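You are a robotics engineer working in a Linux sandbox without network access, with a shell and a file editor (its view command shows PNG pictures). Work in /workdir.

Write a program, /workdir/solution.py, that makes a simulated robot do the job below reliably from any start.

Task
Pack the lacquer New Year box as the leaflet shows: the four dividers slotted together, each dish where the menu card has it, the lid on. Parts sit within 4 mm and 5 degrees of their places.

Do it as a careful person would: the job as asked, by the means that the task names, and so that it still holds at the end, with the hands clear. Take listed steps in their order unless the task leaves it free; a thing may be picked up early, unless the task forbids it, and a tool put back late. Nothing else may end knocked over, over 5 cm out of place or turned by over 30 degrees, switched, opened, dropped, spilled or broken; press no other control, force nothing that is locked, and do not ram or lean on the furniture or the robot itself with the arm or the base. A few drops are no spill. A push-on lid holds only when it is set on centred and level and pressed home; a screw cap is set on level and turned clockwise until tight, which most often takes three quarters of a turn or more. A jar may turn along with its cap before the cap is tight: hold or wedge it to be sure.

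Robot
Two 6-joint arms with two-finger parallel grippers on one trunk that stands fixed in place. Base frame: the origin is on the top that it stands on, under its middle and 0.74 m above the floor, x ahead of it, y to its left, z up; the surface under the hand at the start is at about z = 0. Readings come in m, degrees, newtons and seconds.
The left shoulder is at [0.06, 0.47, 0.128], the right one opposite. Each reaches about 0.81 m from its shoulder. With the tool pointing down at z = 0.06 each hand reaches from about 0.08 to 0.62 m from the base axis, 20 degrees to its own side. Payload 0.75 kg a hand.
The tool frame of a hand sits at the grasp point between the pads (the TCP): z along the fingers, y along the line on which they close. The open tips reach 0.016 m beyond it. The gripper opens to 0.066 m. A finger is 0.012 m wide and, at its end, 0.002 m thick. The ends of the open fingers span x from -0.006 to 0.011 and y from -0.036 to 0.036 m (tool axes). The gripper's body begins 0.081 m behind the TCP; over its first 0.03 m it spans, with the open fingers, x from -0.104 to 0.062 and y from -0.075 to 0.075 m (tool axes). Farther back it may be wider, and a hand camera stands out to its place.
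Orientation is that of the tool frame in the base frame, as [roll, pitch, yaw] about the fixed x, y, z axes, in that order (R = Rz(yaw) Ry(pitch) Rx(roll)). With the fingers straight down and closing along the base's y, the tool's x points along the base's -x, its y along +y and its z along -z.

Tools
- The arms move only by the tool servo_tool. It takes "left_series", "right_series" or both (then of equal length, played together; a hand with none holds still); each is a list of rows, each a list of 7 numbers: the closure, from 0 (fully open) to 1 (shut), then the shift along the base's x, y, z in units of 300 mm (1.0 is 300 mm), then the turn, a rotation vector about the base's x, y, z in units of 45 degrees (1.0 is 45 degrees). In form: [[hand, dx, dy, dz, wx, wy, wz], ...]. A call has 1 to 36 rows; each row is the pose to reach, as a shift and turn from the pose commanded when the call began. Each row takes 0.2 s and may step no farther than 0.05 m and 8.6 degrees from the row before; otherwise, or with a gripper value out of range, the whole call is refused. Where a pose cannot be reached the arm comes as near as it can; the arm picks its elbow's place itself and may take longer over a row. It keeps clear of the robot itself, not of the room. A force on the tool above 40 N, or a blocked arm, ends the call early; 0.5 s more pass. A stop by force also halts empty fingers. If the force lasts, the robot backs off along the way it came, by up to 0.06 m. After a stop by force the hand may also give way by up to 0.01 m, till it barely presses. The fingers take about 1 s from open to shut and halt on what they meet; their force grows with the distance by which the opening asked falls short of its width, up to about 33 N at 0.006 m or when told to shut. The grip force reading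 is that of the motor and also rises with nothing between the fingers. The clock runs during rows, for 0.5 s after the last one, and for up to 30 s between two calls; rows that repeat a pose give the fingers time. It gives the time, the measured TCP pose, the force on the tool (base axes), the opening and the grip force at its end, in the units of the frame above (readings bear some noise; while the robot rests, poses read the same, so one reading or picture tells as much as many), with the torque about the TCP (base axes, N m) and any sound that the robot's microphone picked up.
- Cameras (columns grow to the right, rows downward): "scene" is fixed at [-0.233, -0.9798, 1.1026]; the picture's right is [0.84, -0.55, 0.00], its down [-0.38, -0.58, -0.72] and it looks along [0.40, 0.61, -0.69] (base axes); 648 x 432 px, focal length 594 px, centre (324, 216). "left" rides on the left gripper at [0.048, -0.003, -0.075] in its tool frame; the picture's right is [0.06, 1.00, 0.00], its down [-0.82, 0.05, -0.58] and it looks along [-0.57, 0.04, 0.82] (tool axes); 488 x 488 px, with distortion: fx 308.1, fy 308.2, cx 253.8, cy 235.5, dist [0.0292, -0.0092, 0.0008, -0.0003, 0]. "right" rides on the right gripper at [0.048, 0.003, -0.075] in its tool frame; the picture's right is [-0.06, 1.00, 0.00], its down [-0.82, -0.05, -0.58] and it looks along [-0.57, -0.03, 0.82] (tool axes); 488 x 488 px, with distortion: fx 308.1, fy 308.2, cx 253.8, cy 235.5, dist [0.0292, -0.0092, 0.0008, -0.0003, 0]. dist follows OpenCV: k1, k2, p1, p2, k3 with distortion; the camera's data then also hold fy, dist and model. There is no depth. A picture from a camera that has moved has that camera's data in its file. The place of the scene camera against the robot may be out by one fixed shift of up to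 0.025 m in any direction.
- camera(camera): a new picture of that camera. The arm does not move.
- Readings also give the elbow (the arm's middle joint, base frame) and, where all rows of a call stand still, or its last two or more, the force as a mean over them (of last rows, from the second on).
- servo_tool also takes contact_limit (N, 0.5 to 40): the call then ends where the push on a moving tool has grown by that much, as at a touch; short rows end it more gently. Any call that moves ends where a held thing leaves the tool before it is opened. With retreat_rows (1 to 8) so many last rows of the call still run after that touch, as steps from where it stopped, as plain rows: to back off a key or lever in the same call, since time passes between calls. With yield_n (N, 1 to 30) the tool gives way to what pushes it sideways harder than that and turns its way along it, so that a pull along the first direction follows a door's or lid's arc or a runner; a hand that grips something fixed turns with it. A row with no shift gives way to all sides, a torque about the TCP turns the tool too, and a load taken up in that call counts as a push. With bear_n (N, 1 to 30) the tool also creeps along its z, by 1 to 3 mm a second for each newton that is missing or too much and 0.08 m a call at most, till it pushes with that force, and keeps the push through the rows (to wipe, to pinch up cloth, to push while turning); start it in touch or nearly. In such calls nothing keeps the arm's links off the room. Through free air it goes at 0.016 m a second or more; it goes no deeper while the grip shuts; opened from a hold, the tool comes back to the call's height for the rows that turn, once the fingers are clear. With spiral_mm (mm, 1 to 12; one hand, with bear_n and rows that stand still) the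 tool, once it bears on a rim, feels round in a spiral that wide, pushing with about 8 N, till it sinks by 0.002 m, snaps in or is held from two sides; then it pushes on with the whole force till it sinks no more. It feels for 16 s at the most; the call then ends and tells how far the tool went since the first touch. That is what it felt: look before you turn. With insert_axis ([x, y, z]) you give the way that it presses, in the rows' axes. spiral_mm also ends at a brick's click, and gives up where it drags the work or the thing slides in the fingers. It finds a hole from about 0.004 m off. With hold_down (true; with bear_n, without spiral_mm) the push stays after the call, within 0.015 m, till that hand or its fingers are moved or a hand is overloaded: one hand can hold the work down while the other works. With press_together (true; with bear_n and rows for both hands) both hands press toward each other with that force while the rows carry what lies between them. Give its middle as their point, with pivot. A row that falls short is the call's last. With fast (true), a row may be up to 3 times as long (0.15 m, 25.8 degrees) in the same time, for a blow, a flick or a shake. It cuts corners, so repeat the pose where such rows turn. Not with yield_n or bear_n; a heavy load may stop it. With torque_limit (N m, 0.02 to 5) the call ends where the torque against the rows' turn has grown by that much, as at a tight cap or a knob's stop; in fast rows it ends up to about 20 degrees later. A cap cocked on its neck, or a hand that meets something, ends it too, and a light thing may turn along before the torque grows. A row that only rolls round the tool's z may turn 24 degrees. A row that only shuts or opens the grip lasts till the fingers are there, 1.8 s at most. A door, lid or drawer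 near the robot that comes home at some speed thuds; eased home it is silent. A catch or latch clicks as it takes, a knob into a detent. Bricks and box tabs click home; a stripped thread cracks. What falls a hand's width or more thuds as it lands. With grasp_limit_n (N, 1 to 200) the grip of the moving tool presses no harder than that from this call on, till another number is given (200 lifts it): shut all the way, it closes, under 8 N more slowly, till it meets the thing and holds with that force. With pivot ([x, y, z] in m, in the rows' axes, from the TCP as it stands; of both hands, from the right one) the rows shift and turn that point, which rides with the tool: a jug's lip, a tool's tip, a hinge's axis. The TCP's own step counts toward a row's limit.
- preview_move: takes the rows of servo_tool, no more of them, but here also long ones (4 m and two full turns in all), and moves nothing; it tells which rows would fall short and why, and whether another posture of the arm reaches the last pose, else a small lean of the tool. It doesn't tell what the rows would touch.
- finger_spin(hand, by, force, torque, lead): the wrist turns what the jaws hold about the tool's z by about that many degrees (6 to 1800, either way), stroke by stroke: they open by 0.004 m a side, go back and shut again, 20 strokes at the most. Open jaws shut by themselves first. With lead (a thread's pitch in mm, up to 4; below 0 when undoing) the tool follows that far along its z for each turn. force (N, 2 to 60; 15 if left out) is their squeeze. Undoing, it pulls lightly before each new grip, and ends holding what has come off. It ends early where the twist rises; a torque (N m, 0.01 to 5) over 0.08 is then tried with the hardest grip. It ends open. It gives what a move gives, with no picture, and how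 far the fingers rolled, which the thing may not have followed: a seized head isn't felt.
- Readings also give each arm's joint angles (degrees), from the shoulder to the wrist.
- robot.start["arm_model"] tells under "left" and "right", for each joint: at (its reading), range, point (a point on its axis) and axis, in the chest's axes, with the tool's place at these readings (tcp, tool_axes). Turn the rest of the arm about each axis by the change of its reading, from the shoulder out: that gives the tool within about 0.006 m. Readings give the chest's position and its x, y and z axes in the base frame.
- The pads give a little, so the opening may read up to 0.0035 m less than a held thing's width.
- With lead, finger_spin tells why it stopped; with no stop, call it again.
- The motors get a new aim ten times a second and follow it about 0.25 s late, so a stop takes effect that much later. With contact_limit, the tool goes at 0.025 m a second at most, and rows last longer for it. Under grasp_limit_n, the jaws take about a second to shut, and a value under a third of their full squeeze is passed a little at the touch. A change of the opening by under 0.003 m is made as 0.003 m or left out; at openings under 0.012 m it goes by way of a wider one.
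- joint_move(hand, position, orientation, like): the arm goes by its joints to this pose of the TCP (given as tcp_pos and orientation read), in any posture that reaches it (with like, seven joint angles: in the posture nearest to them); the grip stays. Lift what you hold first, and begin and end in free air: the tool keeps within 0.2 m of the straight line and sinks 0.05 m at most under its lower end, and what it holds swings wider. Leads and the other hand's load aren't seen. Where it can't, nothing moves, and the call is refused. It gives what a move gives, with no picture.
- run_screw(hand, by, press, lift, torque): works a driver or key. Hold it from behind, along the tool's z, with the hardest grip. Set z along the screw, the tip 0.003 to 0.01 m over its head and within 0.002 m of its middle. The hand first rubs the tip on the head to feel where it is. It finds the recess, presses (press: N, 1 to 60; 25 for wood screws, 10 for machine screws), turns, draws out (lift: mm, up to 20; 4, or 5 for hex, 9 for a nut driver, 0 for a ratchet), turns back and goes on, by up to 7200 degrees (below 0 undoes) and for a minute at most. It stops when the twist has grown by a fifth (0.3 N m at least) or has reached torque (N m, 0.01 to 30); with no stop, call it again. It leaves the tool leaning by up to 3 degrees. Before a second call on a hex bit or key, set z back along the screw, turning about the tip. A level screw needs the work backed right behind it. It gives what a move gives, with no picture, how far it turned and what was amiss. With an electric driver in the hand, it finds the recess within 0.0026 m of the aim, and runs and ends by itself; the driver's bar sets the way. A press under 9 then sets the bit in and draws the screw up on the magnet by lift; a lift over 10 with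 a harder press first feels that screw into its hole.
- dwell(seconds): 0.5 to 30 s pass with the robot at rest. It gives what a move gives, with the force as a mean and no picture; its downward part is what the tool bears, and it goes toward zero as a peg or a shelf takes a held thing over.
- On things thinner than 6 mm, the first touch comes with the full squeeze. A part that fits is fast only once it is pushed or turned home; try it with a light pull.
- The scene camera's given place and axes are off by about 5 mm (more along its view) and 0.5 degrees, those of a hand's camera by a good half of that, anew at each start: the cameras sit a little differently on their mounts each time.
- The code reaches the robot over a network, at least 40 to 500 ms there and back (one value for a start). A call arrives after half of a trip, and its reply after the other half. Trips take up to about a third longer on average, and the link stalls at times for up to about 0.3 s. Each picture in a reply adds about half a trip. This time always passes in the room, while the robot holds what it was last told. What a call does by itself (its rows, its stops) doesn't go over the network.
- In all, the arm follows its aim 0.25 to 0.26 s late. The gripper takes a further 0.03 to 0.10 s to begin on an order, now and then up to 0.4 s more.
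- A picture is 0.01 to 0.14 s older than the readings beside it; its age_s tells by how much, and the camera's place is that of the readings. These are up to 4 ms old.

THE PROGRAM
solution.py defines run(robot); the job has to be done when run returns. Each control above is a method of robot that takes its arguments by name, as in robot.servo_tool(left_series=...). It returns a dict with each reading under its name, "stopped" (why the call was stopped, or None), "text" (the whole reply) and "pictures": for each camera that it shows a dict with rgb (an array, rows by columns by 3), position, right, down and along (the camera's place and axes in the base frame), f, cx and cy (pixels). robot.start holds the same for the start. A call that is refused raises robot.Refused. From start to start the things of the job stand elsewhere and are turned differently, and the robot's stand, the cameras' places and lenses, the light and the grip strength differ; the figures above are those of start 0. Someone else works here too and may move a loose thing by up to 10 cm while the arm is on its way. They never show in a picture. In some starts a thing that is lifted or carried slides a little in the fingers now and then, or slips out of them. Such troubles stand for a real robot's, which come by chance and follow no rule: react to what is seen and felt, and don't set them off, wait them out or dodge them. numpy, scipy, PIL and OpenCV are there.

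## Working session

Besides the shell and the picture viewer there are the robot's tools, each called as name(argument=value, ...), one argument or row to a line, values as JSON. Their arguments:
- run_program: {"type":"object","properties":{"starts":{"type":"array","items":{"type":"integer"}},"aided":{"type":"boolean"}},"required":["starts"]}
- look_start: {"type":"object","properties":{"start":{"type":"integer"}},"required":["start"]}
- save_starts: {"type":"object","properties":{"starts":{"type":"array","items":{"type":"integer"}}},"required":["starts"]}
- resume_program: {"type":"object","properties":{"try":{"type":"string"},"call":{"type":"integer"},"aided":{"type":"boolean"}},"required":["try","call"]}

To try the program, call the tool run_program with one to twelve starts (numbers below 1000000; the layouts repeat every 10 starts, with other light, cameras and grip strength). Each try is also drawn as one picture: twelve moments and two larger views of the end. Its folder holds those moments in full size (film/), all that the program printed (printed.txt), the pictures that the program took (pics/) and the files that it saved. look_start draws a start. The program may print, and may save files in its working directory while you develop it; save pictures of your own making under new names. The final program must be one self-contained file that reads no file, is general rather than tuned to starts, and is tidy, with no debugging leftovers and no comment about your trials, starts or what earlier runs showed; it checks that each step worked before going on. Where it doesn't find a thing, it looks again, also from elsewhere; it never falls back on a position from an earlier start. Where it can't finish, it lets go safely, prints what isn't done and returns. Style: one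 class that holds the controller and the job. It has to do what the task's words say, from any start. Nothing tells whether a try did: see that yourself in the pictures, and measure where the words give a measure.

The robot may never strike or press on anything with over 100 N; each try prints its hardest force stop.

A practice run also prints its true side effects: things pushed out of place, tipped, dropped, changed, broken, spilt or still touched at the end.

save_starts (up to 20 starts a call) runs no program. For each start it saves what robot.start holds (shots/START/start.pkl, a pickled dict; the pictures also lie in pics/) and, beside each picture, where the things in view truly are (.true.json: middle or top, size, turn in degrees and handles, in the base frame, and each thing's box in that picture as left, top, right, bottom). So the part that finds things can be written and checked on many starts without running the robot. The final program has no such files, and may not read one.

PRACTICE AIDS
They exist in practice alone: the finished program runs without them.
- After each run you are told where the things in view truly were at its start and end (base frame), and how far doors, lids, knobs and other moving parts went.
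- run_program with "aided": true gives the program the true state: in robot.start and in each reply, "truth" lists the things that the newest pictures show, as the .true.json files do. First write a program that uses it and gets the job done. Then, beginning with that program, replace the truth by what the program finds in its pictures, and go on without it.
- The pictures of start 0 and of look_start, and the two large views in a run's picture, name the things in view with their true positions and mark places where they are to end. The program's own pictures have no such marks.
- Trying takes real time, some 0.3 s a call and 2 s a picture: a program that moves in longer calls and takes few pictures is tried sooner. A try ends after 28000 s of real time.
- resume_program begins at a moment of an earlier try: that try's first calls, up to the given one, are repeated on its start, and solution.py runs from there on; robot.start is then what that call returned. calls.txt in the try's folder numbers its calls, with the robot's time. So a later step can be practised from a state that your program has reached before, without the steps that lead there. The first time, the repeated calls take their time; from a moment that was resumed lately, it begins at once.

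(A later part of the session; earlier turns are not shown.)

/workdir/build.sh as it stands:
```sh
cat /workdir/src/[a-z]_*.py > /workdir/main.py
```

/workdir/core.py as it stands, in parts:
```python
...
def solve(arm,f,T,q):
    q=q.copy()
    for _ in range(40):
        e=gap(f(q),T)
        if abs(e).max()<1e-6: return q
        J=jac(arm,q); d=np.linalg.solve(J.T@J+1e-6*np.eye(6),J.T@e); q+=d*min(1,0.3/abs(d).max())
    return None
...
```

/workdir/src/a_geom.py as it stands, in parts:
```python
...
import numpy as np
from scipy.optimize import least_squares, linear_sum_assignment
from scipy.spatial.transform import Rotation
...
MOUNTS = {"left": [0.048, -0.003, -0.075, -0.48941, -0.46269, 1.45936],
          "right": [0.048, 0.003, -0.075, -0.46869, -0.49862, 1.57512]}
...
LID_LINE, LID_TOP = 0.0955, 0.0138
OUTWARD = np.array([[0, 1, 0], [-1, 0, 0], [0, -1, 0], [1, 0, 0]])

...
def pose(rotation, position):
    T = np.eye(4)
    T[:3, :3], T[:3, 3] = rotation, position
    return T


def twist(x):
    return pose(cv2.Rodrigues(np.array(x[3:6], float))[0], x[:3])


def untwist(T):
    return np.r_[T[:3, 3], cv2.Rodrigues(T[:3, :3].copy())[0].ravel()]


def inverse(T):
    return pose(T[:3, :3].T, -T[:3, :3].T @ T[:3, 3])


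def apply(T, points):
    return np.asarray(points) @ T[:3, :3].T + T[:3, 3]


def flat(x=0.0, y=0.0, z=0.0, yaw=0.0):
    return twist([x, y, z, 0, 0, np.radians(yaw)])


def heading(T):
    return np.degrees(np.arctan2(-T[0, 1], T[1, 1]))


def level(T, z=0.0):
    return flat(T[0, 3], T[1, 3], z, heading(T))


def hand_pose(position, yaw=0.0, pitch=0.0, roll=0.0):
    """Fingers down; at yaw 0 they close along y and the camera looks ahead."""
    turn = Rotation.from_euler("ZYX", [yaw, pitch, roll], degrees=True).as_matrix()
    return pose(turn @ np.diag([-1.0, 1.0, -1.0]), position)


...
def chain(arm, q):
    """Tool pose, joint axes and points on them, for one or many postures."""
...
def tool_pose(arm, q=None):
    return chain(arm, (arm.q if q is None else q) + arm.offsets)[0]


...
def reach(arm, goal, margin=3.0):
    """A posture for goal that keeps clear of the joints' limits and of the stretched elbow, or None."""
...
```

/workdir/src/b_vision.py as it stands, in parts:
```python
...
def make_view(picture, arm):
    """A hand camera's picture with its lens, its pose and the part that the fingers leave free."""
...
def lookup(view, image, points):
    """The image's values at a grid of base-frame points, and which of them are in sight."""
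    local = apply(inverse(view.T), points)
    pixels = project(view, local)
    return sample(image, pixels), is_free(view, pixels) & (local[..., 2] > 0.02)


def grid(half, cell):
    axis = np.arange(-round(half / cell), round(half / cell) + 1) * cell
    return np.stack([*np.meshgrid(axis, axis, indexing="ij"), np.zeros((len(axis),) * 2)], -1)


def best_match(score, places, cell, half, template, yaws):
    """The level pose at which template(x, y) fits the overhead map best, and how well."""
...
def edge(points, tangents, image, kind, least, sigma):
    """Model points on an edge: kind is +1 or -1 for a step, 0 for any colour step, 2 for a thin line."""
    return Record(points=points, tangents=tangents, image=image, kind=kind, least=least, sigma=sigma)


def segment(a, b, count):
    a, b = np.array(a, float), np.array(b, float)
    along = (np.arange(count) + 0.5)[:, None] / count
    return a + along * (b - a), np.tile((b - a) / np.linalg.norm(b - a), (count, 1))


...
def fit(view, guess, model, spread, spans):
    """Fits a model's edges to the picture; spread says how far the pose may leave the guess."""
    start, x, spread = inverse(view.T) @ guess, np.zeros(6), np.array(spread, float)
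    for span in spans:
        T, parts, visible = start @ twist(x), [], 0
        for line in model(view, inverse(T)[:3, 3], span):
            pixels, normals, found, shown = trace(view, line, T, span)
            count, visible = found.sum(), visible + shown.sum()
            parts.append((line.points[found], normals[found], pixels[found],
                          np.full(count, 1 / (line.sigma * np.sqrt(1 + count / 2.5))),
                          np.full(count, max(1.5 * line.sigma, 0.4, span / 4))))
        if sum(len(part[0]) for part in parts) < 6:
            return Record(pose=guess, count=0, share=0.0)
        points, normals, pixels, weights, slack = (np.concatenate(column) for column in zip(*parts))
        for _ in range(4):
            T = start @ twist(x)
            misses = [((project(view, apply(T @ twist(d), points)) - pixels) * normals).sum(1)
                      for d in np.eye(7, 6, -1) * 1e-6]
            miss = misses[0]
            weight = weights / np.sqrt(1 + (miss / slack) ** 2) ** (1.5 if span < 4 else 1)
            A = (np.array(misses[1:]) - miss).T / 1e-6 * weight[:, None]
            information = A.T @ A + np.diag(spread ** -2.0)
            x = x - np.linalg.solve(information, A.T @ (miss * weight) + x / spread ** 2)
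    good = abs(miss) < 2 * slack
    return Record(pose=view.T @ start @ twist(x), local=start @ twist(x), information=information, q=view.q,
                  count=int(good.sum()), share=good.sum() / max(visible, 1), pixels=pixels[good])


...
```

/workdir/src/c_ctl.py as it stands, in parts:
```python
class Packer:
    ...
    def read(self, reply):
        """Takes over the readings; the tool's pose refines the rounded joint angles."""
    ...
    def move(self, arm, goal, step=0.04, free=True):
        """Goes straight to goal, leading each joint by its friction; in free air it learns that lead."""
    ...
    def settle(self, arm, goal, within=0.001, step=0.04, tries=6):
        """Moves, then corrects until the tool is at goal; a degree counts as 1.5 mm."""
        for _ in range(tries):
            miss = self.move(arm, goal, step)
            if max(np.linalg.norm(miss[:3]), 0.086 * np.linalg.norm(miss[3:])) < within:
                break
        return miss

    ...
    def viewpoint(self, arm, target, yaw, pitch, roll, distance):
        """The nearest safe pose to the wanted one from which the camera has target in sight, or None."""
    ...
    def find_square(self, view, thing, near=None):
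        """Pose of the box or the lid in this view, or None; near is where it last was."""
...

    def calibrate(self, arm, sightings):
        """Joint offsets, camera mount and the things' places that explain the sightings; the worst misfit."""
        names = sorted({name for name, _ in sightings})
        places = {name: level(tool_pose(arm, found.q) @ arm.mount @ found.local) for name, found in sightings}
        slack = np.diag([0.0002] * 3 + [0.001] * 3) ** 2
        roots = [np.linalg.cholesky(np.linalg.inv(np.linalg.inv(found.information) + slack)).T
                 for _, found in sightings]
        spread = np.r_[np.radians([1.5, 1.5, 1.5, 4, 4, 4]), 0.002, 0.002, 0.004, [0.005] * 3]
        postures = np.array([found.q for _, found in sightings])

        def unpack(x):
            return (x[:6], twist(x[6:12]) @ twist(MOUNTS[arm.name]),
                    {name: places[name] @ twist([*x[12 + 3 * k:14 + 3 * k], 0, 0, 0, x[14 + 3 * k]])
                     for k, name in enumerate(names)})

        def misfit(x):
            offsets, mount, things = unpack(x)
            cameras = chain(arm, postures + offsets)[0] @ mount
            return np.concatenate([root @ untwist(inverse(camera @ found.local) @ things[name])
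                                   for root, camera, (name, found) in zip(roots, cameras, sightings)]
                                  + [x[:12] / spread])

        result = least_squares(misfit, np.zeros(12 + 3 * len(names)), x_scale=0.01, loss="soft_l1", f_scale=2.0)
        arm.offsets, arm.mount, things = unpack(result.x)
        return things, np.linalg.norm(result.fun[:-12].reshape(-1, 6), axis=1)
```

View /workdir/v/a.png

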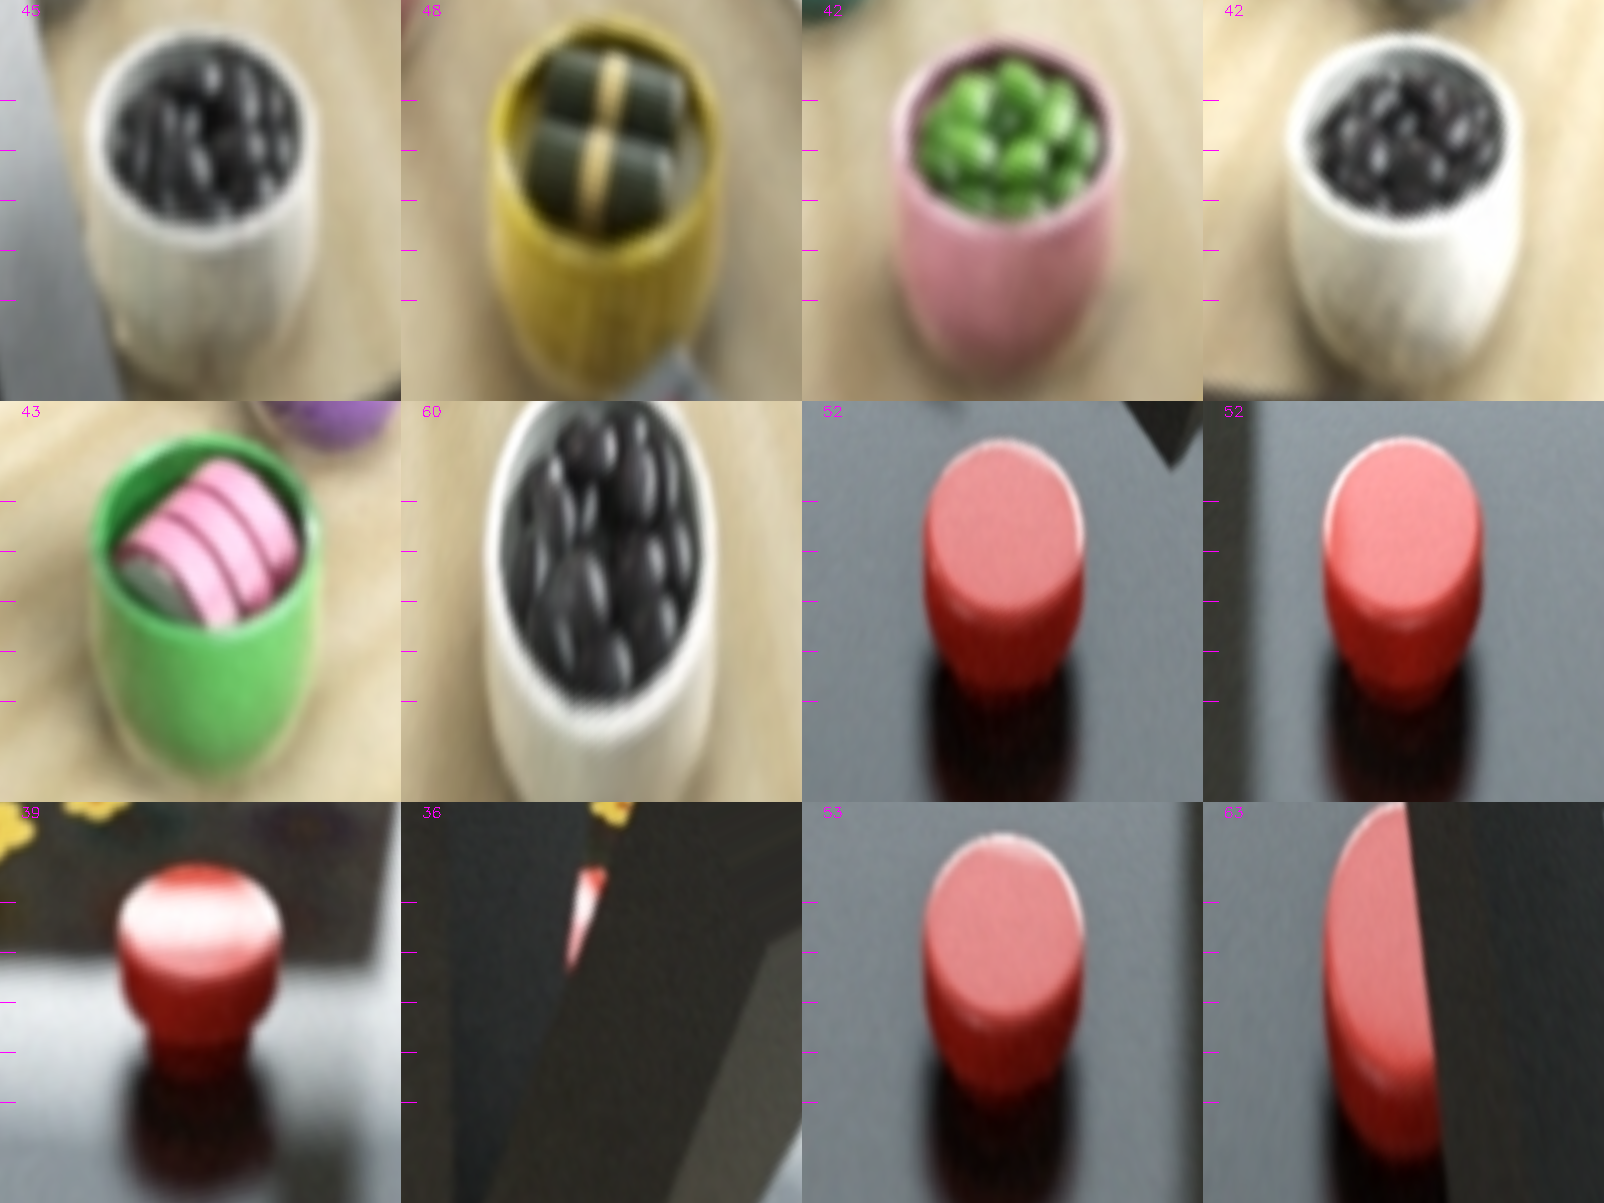

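View /workdir/v/b.png

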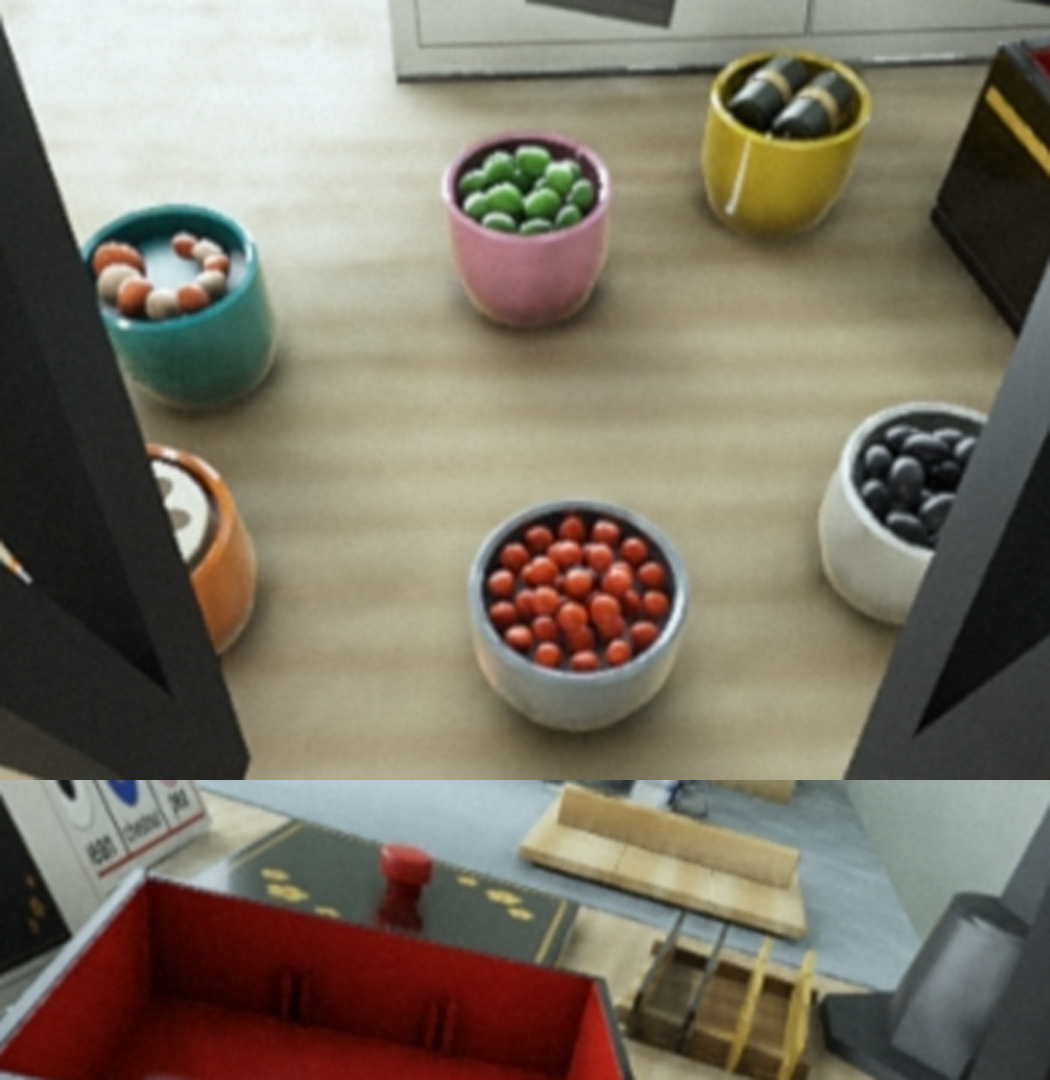

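```bash
cd /workdir; python3 - <<'E'
import re
s=open('src/b_vision.py').read()
s=s.replace('''            information = A.T @ A + np.diag(spread ** -2.0)
            x = x - np.linalg.solve(information, A.T @ (miss * weight) + x / spread ** 2)
    good = abs(miss) < 2 * slack
    return Record(pose=view.T @ start @ twist(x), local=start @ twist(x), information=information, q=view.q,
                  count=int(good.sum()), share=good.sum() / max(visible, 1), pixels=pixels[good])
''','''            x = x - np.linalg.solve(A.T @ A + np.diag(spread ** -2.0), A.T @ (miss * weight) + x / spread ** 2)
    good = abs(miss) < 2 * slack
    basis, root = np.linalg.qr(A)
    return Record(pose=view.T @ start @ twist(x), count=int(good.sum()), share=good.sum() / max(visible, 1),
                  q=view.q, local=T, root=root, rest=basis.T @ (miss * weight), pixels=pixels[good])
''')
s+='''

def dish_edges(view, eye, span):
    """Both edges of the rim, and the outline of the cup's wall where that stands free."""
    angle = np.arctan2(eye[1], eye[0]) + np.linspace(-np.pi, np.pi, 48, endpoint=False)
    out = np.stack([np.cos(angle), np.sin(angle), 0 * angle], 1)
    around = np.cross([0, 0, 1.0], out)
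    outline = out @ eye < DISH_RADIUS + 0.1 * eye[2]
    lines = []
    for quarter in np.arange(48).reshape(4, 12):
        lines.append(edge(out[quarter] * DISH_INNER + [0, 0, DISH_RIM], around[quarter], view.rgb, 0, 12, 0.5))
        quarter = quarter[outline[quarter]]
        if len(quarter):
            lines.append(edge(out[quarter] * DISH_RADIUS + [0, 0, DISH_RIM - 0.001], around[quarter],
                              view.rgb, 0, 12, 0.4))
    return lines


def spot_dishes(view, frame, half):
    """Circles of a dish's size around the frame's origin, best first: (score, pose of the dish)."""
    cell = 0.001
    places = apply(frame, grid(half + 0.026, cell) + [0, 0, DISH_RIM])
    image, seen = lookup(view, np.log(view.rgb + 30), places)
    dx, dy = cv2.Scharr(image, -1, 0, 1) / 32, cv2.Scharr(image, -1, 1, 0) / 32
    tensor = [(dx * dx).sum(2), 2 * (dx * dy).sum(2), (dy * dy).sum(2)]
    scale = cv2.erode(np.uint8(seen), np.ones((3, 3))) / (tensor[0] + tensor[2] + 0.04 ** 2)
    x, y, _ = np.moveaxis(grid(0.026, cell), -1, 0)
    radius = np.hypot(x, y) + 1e-9
    ring = sum(np.exp(-((radius - r) / 0.001) ** 2) for r in (DISH_INNER, DISH_RADIUS))
    shapes = (x * x - y * y) / radius ** 2, 2 * x * y / radius ** 2
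    score = sum(cv2.filter2D(np.float32(part * scale), -1, np.float32(shape * ring / ring.sum()))
                for part, shape in zip((tensor[0] - tensor[2], tensor[1]), shapes))[26:-26, 26:-26]
    peaks = np.argwhere((score == cv2.dilate(score, np.ones((41, 41)))) & (score > 0.2))
    return sorted(((score[i, j], pose(frame[:3, :3], places[i + 26, j + 26]) @ flat(z=-DISH_RIM)) for i, j in peaks),
                  key=lambda peak: -peak[0])


def dish_colours(view, T):
    """Colour of the cup's rim and of the food, and the share of the dish that is in sight."""
    angle = np.linspace(0, 2 * np.pi, 40, endpoint=False)
    radii = np.r_[0.0215, np.sqrt(np.linspace(0.05, 1, 8)) * 0.016][:, None]
    points = np.stack([radii * np.cos(angle), radii * np.sin(angle), 0 * radii * angle + DISH_RIM - 0.001], -1)
    colours, seen = lookup(view, view.rgb, apply(T, points))
    if seen[0].mean() < 0.3 or seen[1:].mean() < 0.3:
        return None, 0.0
    return np.r_[np.median(colours[0][seen[0]], 0), colours[1:][seen[1:]].mean(0)], seen.mean()


def divider_edges(view, eye, span):
    """The outline of a divider that stands on its edge, along y, with its foot at the origin."""
    x, y, z = DIVIDER * [0.5, 0.5, 1]
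    lines = []
    for side in (1, -1):
        height = 0.0 if eye[0] * side > x else z
        for end in (1, -1):
            lines.append(edge(*segment([side * x, 0, height], [side * x, end * (y - 0.003), height], 20),
                              view.rgb, 0, 10, 0.4))
        height = 0.0 if eye[1] * side > y else z
        lines.append(edge(*segment([-x / 2, side * y, height], [x / 2, side * y, height], 3), view.rgb, 0, 12, 0.4))
    return lines


def spot_dividers(view, near, half, yaws, slots):
    """Rough pose of a row of dividers; slots maps each one's place in the row to its colour."""
    places = grid(half + 0.13, 0.002) + [near[0], near[1], RACK_FLOOR + DIVIDER[2]]
    yellow, seen = lookup(view, view.yellow / (view.rgb[..., 0] + 40), places)
    ridge = np.clip((yellow - cv2.medianBlur(np.uint8(np.clip(yellow * 200 + 60, 0, 255)), 17) / 200 + 0.3) / 0.12, -1, 1)

    def template(x, y):
        along = (abs(y) < 0.1) - 1.0 * ((abs(y) > 0.104) & (abs(y) < 0.116))
        return sum((1 if colour == "gold" else -1) * (abs(x - at) < 0.003) * along for at, colour in slots.items())

    return best_match(ridge * seen, places, 0.002, 0.13, template, yaws)
'''
open('src/b_vision.py','w').write(s)
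s=open('src/a_geom.py').read()
s=s.replace('OUTWARD =','''DISH_RADIUS, DISH_INNER, DISH_RIM = 0.023, 0.020, 0.034
DIVIDER = np.array([0.004, 0.199, 0.024])
RACK_FLOOR = 0.005
RACK = {-0.045: "gold", -0.015: "gold", 0.015: "black", 0.045: "black"}
OUTWARD =''')
open('src/a_geom.py','w').write(s)
s=open('src/c_ctl.py').read()
i=s.index('    def calibrate')
s=s[:i]+'''    def calibrate(self, arm, sightings):
        """Finds the joint offsets, the camera's mount and the things' places that explain the sightings."""
        names = sorted({name for name, _ in sightings})
        places = {name: level(tool_pose(arm, found.q) @ arm.mount @ found.local) for name, found in sightings}
        spread = np.r_[np.radians([2, 1.5, 1.5, 4, 4, 4]), 0.002, 0.002, 0.004, [0.005] * 3, [0.3] * 3 * len(names)]
        postures = np.array([found.q for _, found in sightings])

        def unpack(x):
            return (x[:6], twist(x[6:12]) @ twist(MOUNTS[arm.name]),
                    {name: places[name] @ twist([*x[12 + 3 * k:14 + 3 * k], 0, 0, 0, x[14 + 3 * k]])
                     for k, name in enumerate(names)})

        def misfit(x):
            offsets, mount, things = unpack(x)
            cameras = chain(arm, postures + offsets)[0] @ mount
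            seen = [found.root @ untwist(inverse(camera @ found.local) @ things[name]) + found.rest
                    for camera, (name, found) in zip(cameras, sightings)]
            shared = (things["box"] - self.box)[:2, 3] / 0.005 if arm is self.left else []
            return np.concatenate(seen + [x / spread, shared])

        start = np.r_[arm.offsets, untwist(arm.mount @ inverse(twist(MOUNTS[arm.name]))), np.zeros(3 * len(names))]
        result = least_squares(misfit, start, x_scale=0.01, loss="soft_l1", f_scale=2.0, max_nfev=30)
        arm.offsets, arm.mount, things = unpack(result.x)
        return things, np.linalg.norm(result.fun[:6 * len(sightings)].reshape(-1, 6), axis=1)
'''
open('src/c_ctl.py','w').write(s)
E
sh build.sh
cat > spy.py <<'E'
import sys,pickle,time; sys.path.insert(0,'/workdir')
import main
from main import *
np.set_printoptions(precision=2,suppress=True,linewidth=200)
U=np.r_[[1e3]*3,[57.3]*3]
class Spy:
    def __init__(s,robot,n=0): s.r=robot; s.start=robot.start; s.n=n; s.log=[]; s.truth={t['name']:t for t in robot.start.get('truth') or []}; s.Refused=robot.Refused; s.t=0; s.seen=[]
    def __getattr__(s,k):
        def f(**kw):
            o=getattr(s.r,k)(**kw); s.n+=1; s.t=o.get('time',s.t)
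            s.log.append((s.n,k,kw,{a:b for a,b in o.items() if a!='pictures'}))
            if o.get('truth'): s.seen=o['truth']
            for t in o.get('truth') or []: s.truth[t['name']]=t
            if k!='camera':
                odd=[l for l in o['text'].split('\n') if l and not l.startswith(('left_','right_','time','chest','left joints','right joints','truth'))]
                if odd or o['stopped']: print('NOTE',s.n,o['stopped'],odd)
            return o
        return f
class Dev(Packer):
    def __init__(s,robot,resume=None):
        if resume:
            n,d=pickle.load(open(resume,'rb')); s.__dict__.update(d); s.robot=Spy(robot,n)
        else:
            s.shots=[]; super().__init__(Spy(robot)); s.shots=[]
    def look(s,arm):
        o=s.robot.camera(camera=arm.name); p=o['pictures'][arm.name]
        s.shots.append(dict(n=s.robot.n,hand=arm.name,pic={k:v for k,v in p.items() if k!='rgb'},q=arm.q.copy(),width=arm.width,offsets=arm.offsets.copy(),mount=arm.mount.copy(),cal=arm.calibrated,truth=o.get('truth')))
        return make_view(p,arm)
    def mark(s,name):
        pickle.dump((s.robot.n,{k:v for k,v in s.__dict__.items() if k!='robot'}),open('ck_%s.pkl'%name,'wb')); print('MARK',name,s.robot.n,'t=%.0f'%s.robot.t)
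    def save(s):
        pickle.dump(dict(shots=s.shots,arms=s.arms,log=s.robot.log,state={k:v for k,v in s.__dict__.items() if k not in('robot','shots')}),open('log.pkl','wb'))
E
cat > solution.py <<'E'
import sys; sys.path.insert(0,'/workdir')
from spy import *
def cal(a): return 'dq %s mount %s'%(np.degrees(a.offsets),untwist(a.mount@inverse(twist(MOUNTS[a.name])))*U)
def survey(s):
    L,R=s.left,s.right
    s.move(L,hand_pose([0.25,0.3,0.25]))
    S=[]; near={}
    for thing,first,views in (('box',(0.35,-0.17),[(0,10,0,.3),(100,25,0,.24),(50,-5,12,.24),(-40,15,-10,.22),(130,5,-10,.24)]),('lid',(0.45,-0.45),[(30,15,0,.3),(80,30,10,.22),(45,0,-12,.2),(0,25,0,.2),(-35,0,12,.22),(-80,20,-8,.24)])):
        for v in views:
            T=s.viewpoint(R,np.r_[near[thing][:2,3] if thing in near else first,0.03],*v)
            if T is None: print('no viewpoint',thing,v); continue
            e=s.move(R,T); f=s.find_square(s.look(R),thing,near.get(thing))
            if f is None: print('not found',thing,v); continue
            S.append((thing,f)); near,m=s.calibrate(R,S); R.calibrated=len(S)>=4
            print(thing,v,e*U,f.count,'%.2f'%f.share,m.round(1))
    print(cal(R)); s.box,s.lid=near['box'],near['lid']; s.S=S
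    for k in near: t=s.robot.truth.get('lacquer '+k); print(k,near[k][:2,3]*1e3,'%.1f'%heading(near[k]),t and (t['centre'],t['yaw']+90))
    s.move(R,hand_pose([0.37,s.lid[1,3],0.17],0,-25)); s.look(R)
    s.move(R,hand_pose([0.33,s.lid[1,3],0.15],0,-15)); s.look(R)
    s.move(R,s.viewpoint(R,np.array([0.23,-0.41,0.03]),90,20,0,.28)); v=s.look(R)
    sc,T=spot_dividers(v,(0.23,-0.41),0.2,range(-180,180,4),RACK); print('rack',sc,T[:2,3]*1e3,heading(T))
    sc,T=spot_dividers(v,T[:2,3],0.01,heading(T)+np.arange(-3,4),RACK); s.rack=T; print('rack',sc,T[:2,3]*1e3,heading(T),s.robot.truth.get('divider rack'))
    for at in (-.045,.045):
        D=T@flat(at,0,RACK_FLOOR); G=hand_pose([0,0,0],heading(D)+90,28); G[:3,3]=D[:3,3]+[0,0,.235]-G[:3,:3]@R.mount[:3,3]
        if reach(R,G) is None: print('unreachable rack view'); continue
        print('settle',s.settle(R,G)*U); s.look(R)
    s.move(R,s.viewpoint(R,np.array([0.25,0.0,0.03]),90,10,0,.25)); s.look(R)
    s.move(R,s.viewpoint(R,np.array([0.22,0.0,0.03]),70,10,0,.15)); s.look(R)
    s.move(R,hand_pose([0.3,-0.4,0.22],0))
    S=[]; near={'box':s.box}
    for v in [(-70,0,0,.3),(-100,10,10,.28),(-35,0,-10,.28),(-125,-10,0,.28)]:
        T=s.viewpoint(L,np.r_[s.box[:2,3],0.03],*v)
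        if T is None: print('no viewpoint',v); continue
        e=s.move(L,T); f=s.find_square(s.look(L),'box',near['box'])
        if f is None: print('not found',v); continue
        S.append(('box',f)); near,m=s.calibrate(L,S); L.calibrated=len(S)>=3
        print('left',v,T[:3,3],e*U,f.count,'%.2f'%f.share,m.round(1))
    print(cal(L),near['box'][:2,3]*1e3); s.SL=S
    for c,v in [((.4,.12),(0,15,0,.3)),((.25,.15),(-50,20,0,.3)),((.25,.03),(-100,15,0,.28)),((.4,.1),(-60,20,10,.22)),((.25,.17),(-140,25,0,.22))]:
        T=s.viewpoint(L,np.r_[c,0.03],*v)
        if T is None: print('no viewpoint',v); continue
        s.move(L,T); s.look(L)
    s.move(L,hand_pose([0.25,0.3,0.25])); s.mark('survey')
def run(robot):
    s=Dev(robot)
    try: survey(s)
    finally: s.save()
E
```

```text
(no output)
```

run_program(
  starts=[20,23,28],
  aided=true,
)

```text
start 20: the program ran to its end; ended at 101 s after 55 calls; force stops 0; side effects: none; picture: runs/008_start20/film.png
truly, at the start (base frame, m): lacquer box middle [0.39, -0.14, 0.026], turned -83.0 degrees; gold divider middle [0.118, -0.308, 0.017], turned -63.0 degrees; black divider middle [0.172, -0.281, 0.017], turned -63.0 degrees; gold divider middle [0.145, -0.294, 0.017], turned -63.0 degrees; black divider middle [0.199, -0.267, 0.017], turned -63.0 degrees; bean dish middle [0.351, 0.03, 0.019], turned -87.0 degrees; chestnut dish middle [0.243, 0.242, 0.019], turned -28.0 degrees; pea dish middle [0.482, 0.114, 0.019], turned -2.0 degrees; fish cake dish middle [0.21, -0.08, 0.019], turned -3.0 degrees; prawn dish middle [0.453, 0.201, 0.019], turned 78.0 degrees; omelette dish middle [0.158, 0.117, 0.019], turned 112.0 degrees; kelp dish middle [0.43, 0.027, 0.019], turned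 140.0 degrees; lotus root dish middle [0.37, 0.208, 0.019], turned -171.0 degrees; roe dish middle [0.239, 0.039, 0.019], turned -161.0 degrees; lacquer lid middle [0.454, -0.435, 0.018], turned -81.0 degrees; divider rack middle [0.158, -0.288, 0.008], turned -63.0 degrees
truly, at the end (base frame, m): lacquer box middle [0.39, -0.14, 0.026], turned -83.0 degrees; gold divider middle [0.118, -0.308, 0.017], turned -63.0 degrees; black divider middle [0.172, -0.281, 0.017], turned -63.0 degrees; gold divider middle [0.145, -0.294, 0.017], turned -63.0 degrees; black divider middle [0.199, -0.267, 0.017], turned -63.0 degrees; bean dish middle [0.351, 0.03, 0.019], turned -87.0 degrees; chestnut dish middle [0.243, 0.242, 0.019], turned -28.0 degrees; pea dish middle [0.482, 0.114, 0.019], turned -2.0 degrees; prawn dish middle [0.453, 0.201, 0.019], turned 78.0 degrees; omelette dish middle [0.158, 0.117, 0.019], turned 112.0 degrees; kelp dish middle [0.43, 0.027, 0.019], turned 140.0 degrees; lotus root dish middle [0.37, 0.208, 0.019], turned -171.0 degrees; roe dish middle [0.239, 0.039, 0.019], turned -161.0 degrees; lacquer lid middle [0.454, -0.435, 0.018], turned -81.0 degrees; spinner nut middle [0.237, 0.45, 0.013], turned -90.0 degrees; divider rack middle [0.158, -0.288, 0.008], turned -63.0 degrees
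box (0, 10, 0, 0.3) [ 0.71  1.93  0.15 -0.73  0.63  0.41] 94 0.64 [22.1]
box (100, 25, 0, 0.24) [-0.18 -0.25 -2.37 -0.15 -0.43 -0.  ] 110 0.65 [132.1  30.8]
box (50, -5, 12, 0.24) [ 0.02 -0.12  1.31  0.19 -0.12 -0.38] 79 0.61 [ 38.3 179.   79.9]
box (-40, 15, -10, 0.22) [-0.46  0.46 -0.29 -0.49  0.15  0.19] 87 0.70 [ 99.5 189.5 145.6  22. ]
box (130, 5, -10, 0.24) [ 1.45  0.53  0.34  0.26 -0.14  0.32] 107 0.68 [132.8  37.4 131.7 194.8  29.9]
lid (30, 15, 0, 0.3) [-0.91 -0.84  0.5  -0.18  0.12 -0.4 ] 103 0.94 [132.8  37.4 131.7 194.8  29.9  21.6]
no viewpoint lid (80, 30, 10, 0.22)
not found lid (45, 0, -12, 0.2)
lid (0, 25, 0, 0.2) [ 0.44 -0.14 -0.79  0.24  0.29 -0.2 ] 87 0.96 [132.8  37.4 131.7 194.8  29.9  92.7  30.5]
lid (-35, 0, 12, 0.22) [-0.79  0.71 -2.17  0.12 -0.01  0.1 ] 76 0.93 [132.8  37.4 131.7 194.8  29.9 183.4 138.5  36.6]
no viewpoint lid (-80, 20, -8, 0.24)
dq [ 0. -0. -0.  0. -0. -0.] mount [-0.  0. -0.  0.  0.  0.]
box [ 407.41 -139.6 ] 6.0 ([0.39, -0.14, 0.026], 7.0)
lid [ 447.66 -450.39] 7.6 ([0.454, -0.435, 0.018], 9.0)
rack 0.43058947 [ 186. -302.] 24.000000000000004
rack 0.48936468 [ 186. -304.] 26.000000000000004 {'name': 'divider rack', 'centre': [0.158, -0.288, 0.008], 'size': [0.17, 0.116, 0.015], 'yaw': -63.0, 'tilt': 0, 'foot_top_z': [0.0, 0.015]}
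settle [-0.14 -0.88  0.11 -0.2  -0.1   0.1 ]
settle [ 0.13  0.62  0.45 -0.09 -0.11 -0.06]
left (-70, 0, 0, 0.3) [ 0.36 -0.01  0.19] [ 0.33  0.16 -2.82  0.13 -0.15  0.08] 136 0.74 [31.8]
left (-100, 10, 10, 0.28) [ 0.4  -0.01  0.18] [-0.96  0.3   0.16  0.35 -0.07 -0.19] 111 0.64 [31.9 38.4]
left (-35, 0, -10, 0.28) [ 0.33 -0.04  0.18] [ 0.93 -0.68  6.82 -0.64  0.07 -0.1 ] 90 0.63 [46.9 47.1 34.5]
no viewpoint (-125, -10, 0, 0.28)
dq [ 0.  0.  0. -0.  0. -0.] mount [-0. -0.  0.  0.  0.  0.] [ 390.41 -149.18]
MARK survey 55 t=101

start 23: the program ran to its end; ended at 113 s after 57 calls; force stops 0; side effects: none; picture: runs/008_start23/film.png
truly, at the start (base frame, m): lacquer box middle [0.329, -0.163, 0.026], turned -80.0 degrees; gold divider middle [0.194, -0.443, 0.017], turned -81.0 degrees; black divider middle [0.253, -0.434, 0.017], turned -81.0 degrees; gold divider middle [0.224, -0.438, 0.017], turned -81.0 degrees; black divider middle [0.283, -0.429, 0.017], turned -81.0 degrees; bean dish middle [0.354, 0.047, 0.019], turned -74.0 degrees; chestnut dish middle [0.173, 0.148, 0.019], turned -31.0 degrees; pea dish middle [0.436, 0.117, 0.019], turned -5.0 degrees; fish cake dish middle [0.204, 0.007, 0.019], turned 65.0 degrees; prawn dish middle [0.421, 0.193, 0.019], turned 81.0 degrees; omelette dish middle [0.272, 0.084, 0.019], turned 93.0 degrees; kelp dish middle [0.433, 0.02, 0.019], turned 155.0 degrees; lotus root dish middle [0.256, 0.156, 0.019], turned -158.0 degrees; roe dish middle [0.347, 0.125, 0.019], turned -130.0 degrees; lacquer lid middle [0.45, -0.441, 0.018], turned -98.0 degrees; leaflet middle [0.603, 0.038, 0.133], turned -82.0 degrees
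truly, at the end (base frame, m): lacquer box middle [0.329, -0.163, 0.026], turned -80.0 degrees; gold divider middle [0.194, -0.443, 0.017], turned -81.0 degrees; black divider middle [0.253, -0.434, 0.017], turned -81.0 degrees; gold divider middle [0.224, -0.438, 0.017], turned -81.0 degrees; black divider middle [0.283, -0.429, 0.017], turned -81.0 degrees; bean dish middle [0.354, 0.047, 0.019], turned -74.0 degrees; chestnut dish middle [0.173, 0.148, 0.019], turned -31.0 degrees; pea dish middle [0.436, 0.117, 0.019], turned -5.0 degrees; fish cake dish middle [0.204, 0.007, 0.019], turned 65.0 degrees; prawn dish middle [0.421, 0.193, 0.019], turned 81.0 degrees; omelette dish middle [0.272, 0.084, 0.019], turned 93.0 degrees; kelp dish middle [0.433, 0.02, 0.019], turned 155.0 degrees; lotus root dish middle [0.256, 0.156, 0.019], turned -158.0 degrees; roe dish middle [0.347, 0.125, 0.019], turned -130.0 degrees; lacquer lid middle [0.45, -0.441, 0.018], turned -98.0 degrees; divider rack middle [0.239, -0.436, 0.008], turned -81.0 degrees
box (0, 10, 0, 0.3) [ 1.49  3.    2.09 -0.6   0.66  0.22] 132 0.77 [11.3]
box (100, 25, 0, 0.24) [ 0.31 -1.25 -0.28 -0.02 -0.15  0.05] 107 0.77 [75.9 31.4]
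box (50, -5, 12, 0.24) [ 1.    0.41 -0.6   0.24  0.19 -0.12] 101 0.67 [23.6 66.  21.6]
box (-40, 15, -10, 0.22) [-0.17  0.01  0.12 -0.55  0.07  0.05] 102 0.78 [26.6 99.9 52.5 34.7]
box (130, 5, -10, 0.24) [ 0.23 -0.27 -0.24  0.02 -0.19 -0.1 ] 113 0.77 [72.1 52.9 57.2 92.4  7.4]
lid (30, 15, 0, 0.3) [-0.97  0.94  1.17  0.18 -0.14  0.2 ] 107 0.98 [72.1 52.9 57.2 92.4  7.4  4.1]
no viewpoint lid (80, 30, 10, 0.22)
lid (45, 0, -12, 0.2) [ 0.73 -0.26 -0.03 -0.01 -0.16 -0.21] 78 0.99 [72.1 52.9 57.2 92.4  7.4  8.3  6. ]
lid (0, 25, 0, 0.2) [-0.72 -0.77 -0.11  0.    0.19  0.11] 61 0.97 [72.1 52.9 57.2 92.4  7.4 34.5 44.3 16.8]
lid (-35, 0, 12, 0.22) [-0.11  0.35 -0.35  0.03 -0.13  0.11] 86 1.00 [72.1 52.9 57.2 92.4  7.4 66.6 94.  36.1 24.6]
no viewpoint lid (-80, 20, -8, 0.24)
dq [-0. -0.  0. -0.  0.  0.] mount [ 0. -0. -0.  0.  0.  0.]
box [ 327.13 -158.57] 14.4 ([0.329, -0.163, 0.026], 10.0)
lid [ 455.85 -440.29] -3.7 ([0.45, -0.441, 0.018], -8.0)
rack 0.18362215 [ 308. -270.] -76.0
rack 0.18362215 [ 308. -270.] -76.0 {'name': 'divider rack', 'centre': [0.239, -0.436, 0.008], 'size': [0.17, 0.116, 0.015], 'yaw': -81.0, 'tilt': 0, 'foot_top_z': [0.0, 0.015]}
settle [-0.87 -0.02 -0.14  0.06  0.22 -0.03]
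settle [-0.25 -0.26  0.66  0.01  0.03 -0.07]
left (-70, 0, 0, 0.3) [ 0.28 -0.03  0.19] [ 0.23 -1.31 -1.49  0.59 -0.14  0.41] 133 0.77 [32.7]
left (-100, 10, 10, 0.28) [ 0.31 -0.02  0.26] [ 0.02 -1.18  1.04 -0.25  0.24  0.07] 138 0.75 [47.  33.5]
left (-35, 0, -10, 0.28) [ 0.26 -0.06  0.23] [-0.09  2.48  0.24  0.46  0.13 -0.14] 105 0.69 [55.9 63.5 31.6]
no viewpoint (-125, -10, 0, 0.28)
dq [ 0.  0.  0.  0.  0. -0.] mount [-0. -0.  0.  0.  0.  0.] [ 324.39 -166.89]
MARK survey 57 t=113

start 28: the program ran to its end; ended at 115 s after 52 calls; force stops 0; side effects: none; picture: runs/008_start28/film.png
truly, at the start (base frame, m): lacquer box middle [0.38, -0.263, 0.026], turned -102.0 degrees; gold divider middle [0.194, -0.506, 0.017], turned -110.0 degrees; black divider middle [0.251, -0.526, 0.017], turned -110.0 degrees; gold divider middle [0.223, -0.516, 0.017], turned -110.0 degrees; black divider middle [0.279, -0.536, 0.017], turned -110.0 degrees; bean dish middle [0.359, -0.053, 0.019], turned -82.0 degrees; chestnut dish middle [0.152, 0.095, 0.019], turned -75.0 degrees; pea dish middle [0.438, 0.021, 0.019], turned -22.0 degrees; fish cake dish middle [0.172, -0.097, 0.019], turned 16.0 degrees; prawn dish middle [0.43, 0.143, 0.019], turned 87.0 degrees; omelette dish middle [0.269, 0.061, 0.019], turned 114.0 degrees; kelp dish middle [0.444, -0.069, 0.019], turned 170.0 degrees; lotus root dish middle [0.325, 0.154, 0.019], turned -173.0 degrees; roe dish middle [0.347, 0.036, 0.019], turned -129.0 degrees; lacquer lid middle [0.452, -0.51, 0.018], turned -90.0 degrees; divider rack middle [0.237, -0.521, 0.008], turned -110.0 degrees
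truly, at the end (base frame, m): lacquer box middle [0.38, -0.263, 0.026], turned -102.0 degrees; gold divider middle [0.194, -0.506, 0.017], turned -110.0 degrees; black divider middle [0.251, -0.526, 0.017], turned -110.0 degrees; gold divider middle [0.223, -0.516, 0.017], turned -110.0 degrees; black divider middle [0.279, -0.536, 0.017], turned -110.0 degrees; bean dish middle [0.359, -0.053, 0.019], turned -82.0 degrees; chestnut dish middle [0.152, 0.095, 0.019], turned -75.0 degrees; pea dish middle [0.438, 0.021, 0.019], turned -22.0 degrees; fish cake dish middle [0.172, -0.097, 0.019], turned 16.0 degrees; prawn dish middle [0.43, 0.143, 0.019], turned 87.0 degrees; omelette dish middle [0.269, 0.061, 0.019], turned 114.0 degrees; kelp dish middle [0.444, -0.069, 0.019], turned 170.0 degrees; lotus root dish middle [0.325, 0.154, 0.019], turned -173.0 degrees; roe dish middle [0.347, 0.036, 0.019], turned -129.0 degrees; lacquer lid middle [0.452, -0.51, 0.018], turned -90.0 degrees; spinner nut middle [0.237, 0.35, 0.013], turned -90.0 degrees
box (0, 10, 0, 0.3) [ 0.45  1.9   3.37 -0.31  1.1  -0.03] 85 0.57 [41.9]
box (100, 25, 0, 0.24) [-0.5  -2.52 -0.02  0.36  0.24  0.11] 84 0.62 [73.2 55.6]
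box (50, -5, 12, 0.24) [-0.69 -0.33 -1.31  0.05 -0.02  0.04] 83 0.62 [174.5 213.8  96.8]
box (-40, 15, -10, 0.22) [ 0.27 -0.77  1.93  0.09 -0.32  0.02] 93 0.66 [104.2  82.9 130.7  23.6]
box (130, 5, -10, 0.24) [ 1.44  1.43 -1.14 -0.19  0.24  0.18] 115 0.71 [135.6 129.3 107.9  79.9 103.7]
lid (30, 15, 0, 0.3) [-0.04  0.43  0.34 -0.02 -0.07 -0.09] 88 0.99 [135.6 129.3 107.9  79.9 103.7  34.6]
no viewpoint lid (80, 30, 10, 0.22)
lid (45, 0, -12, 0.2) [-0.14 -0.39  2.61 -0.1   0.13 -0.1 ] 73 0.96 [135.6 129.3 107.9  79.9 103.7 178.8  71.6]
lid (0, 25, 0, 0.2) [ 1.14 -0.53 -0.6   0.08  0.18 -0.14] 104 1.00 [135.6 129.3 107.9  79.9 103.7  93.7 121.9  22.9]
lid (-35, 0, 12, 0.22) [-1.61 -0.78 -1.68  0.15 -0.   -0.12] 83 0.99 [135.6 129.3 107.9  79.9 103.7 222.  123.8 133.   77.6]
no viewpoint lid (-80, 20, -8, 0.24)
dq [-0.  0.  0.  0.  0. -0.] mount [ 0.  0. -0.  0.  0.  0.]
box [ 383.31 -283.51] -7.3 ([0.38, -0.263, 0.026], -12.0)
lid [ 439.61 -518.61] 5.1 ([0.452, -0.51, 0.018], 0.0)
rack 0.17820258 [ 282. -466.] -16.0
rack 0.1844606 [ 282. -466.] -17.000000000000004 {'name': 'divider rack', 'centre': [0.237, -0.521, 0.008], 'size': [0.17, 0.116, 0.015], 'yaw': -110.0, 'tilt': 0, 'foot_top_z': [0.0, 0.015]}
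settle [0.1  0.59 0.17 0.01 0.11 0.22]
settle [ 0.21 -0.73  0.14 -0.03 -0.01  0.11]
left (-70, 0, 0, 0.3) [ 0.32 -0.1   0.19] [ 1.26 -0.3  -1.54  0.25 -0.38  0.05] 95 0.59 [12.5]
left (-100, 10, 10, 0.28) [ 0.38 -0.07  0.2 ] [-1.54  0.59  2.03 -0.23 -0.25  0.17] 122 0.64 [33.4 25.8]
left (-35, 0, -10, 0.28) [ 0.26 -0.15  0.18] [-0.01  0.66 -2.58  0.63  0.11 -0.03] 97 0.59 [23.  71.8 52.1]
no viewpoint (-125, -10, 0, 0.28)
dq [0. 0. 0. 0. 0. 0.] mount [-0. -0.  0.  0.  0.  0.] [ 377.69 -267.8 ]
MARK survey 52 t=114
```

```bash
cd /workdir; python3 - <<'E'
s=open('src/c_ctl.py').read()
i=s.index('        start = np.r_[arm.offsets')
s=s[:i]+'''        x = np.r_[arm.offsets, untwist(arm.mount @ inverse(twist(MOUNTS[arm.name]))), np.zeros(3 * len(names))]
        for tolerance in (1e3, 30, 10, 5, 5, 5):
            miss = misfit(x)
            J = np.array([misfit(x + d) - miss for d in np.eye(len(x)) * 1e-6]).T / 1e-6
            sizes = np.linalg.norm(miss[:6 * len(sightings)].reshape(-1, 6), axis=1)
            weights = np.ones(len(miss))
            weights[:6 * len(sightings)] = np.repeat(1 / np.sqrt(1 + (sizes / tolerance) ** 2), 6)
            x = x - np.linalg.lstsq(J * weights[:, None], miss * weights, rcond=None)[0]
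        arm.offsets, arm.mount, things = unpack(x)
        return things, sizes
'''
open('src/c_ctl.py','w').write(s)
s=open('src/a_geom.py').read()
s=s.replace("import least_squares, linear","import linear")
open('src/a_geom.py','w').write(s)
s=open('solution.py').read()
s=s.replace("def run(robot):\n    s=Dev(robot)","def run(robot):\n    sys.stdout=open('out.txt','w',buffering=1); s=Dev(robot)").replace("(80,30,10,.22)","(65,15,10,.22)").replace("(-80,20,-8,.24)","(-65,10,-8,.22)").replace("(-125,-10,0,.28)","(-115,-10,-10,.28)")
open('solution.py','w').write(s)
E
sh build.sh
```

```text
(no output)
```

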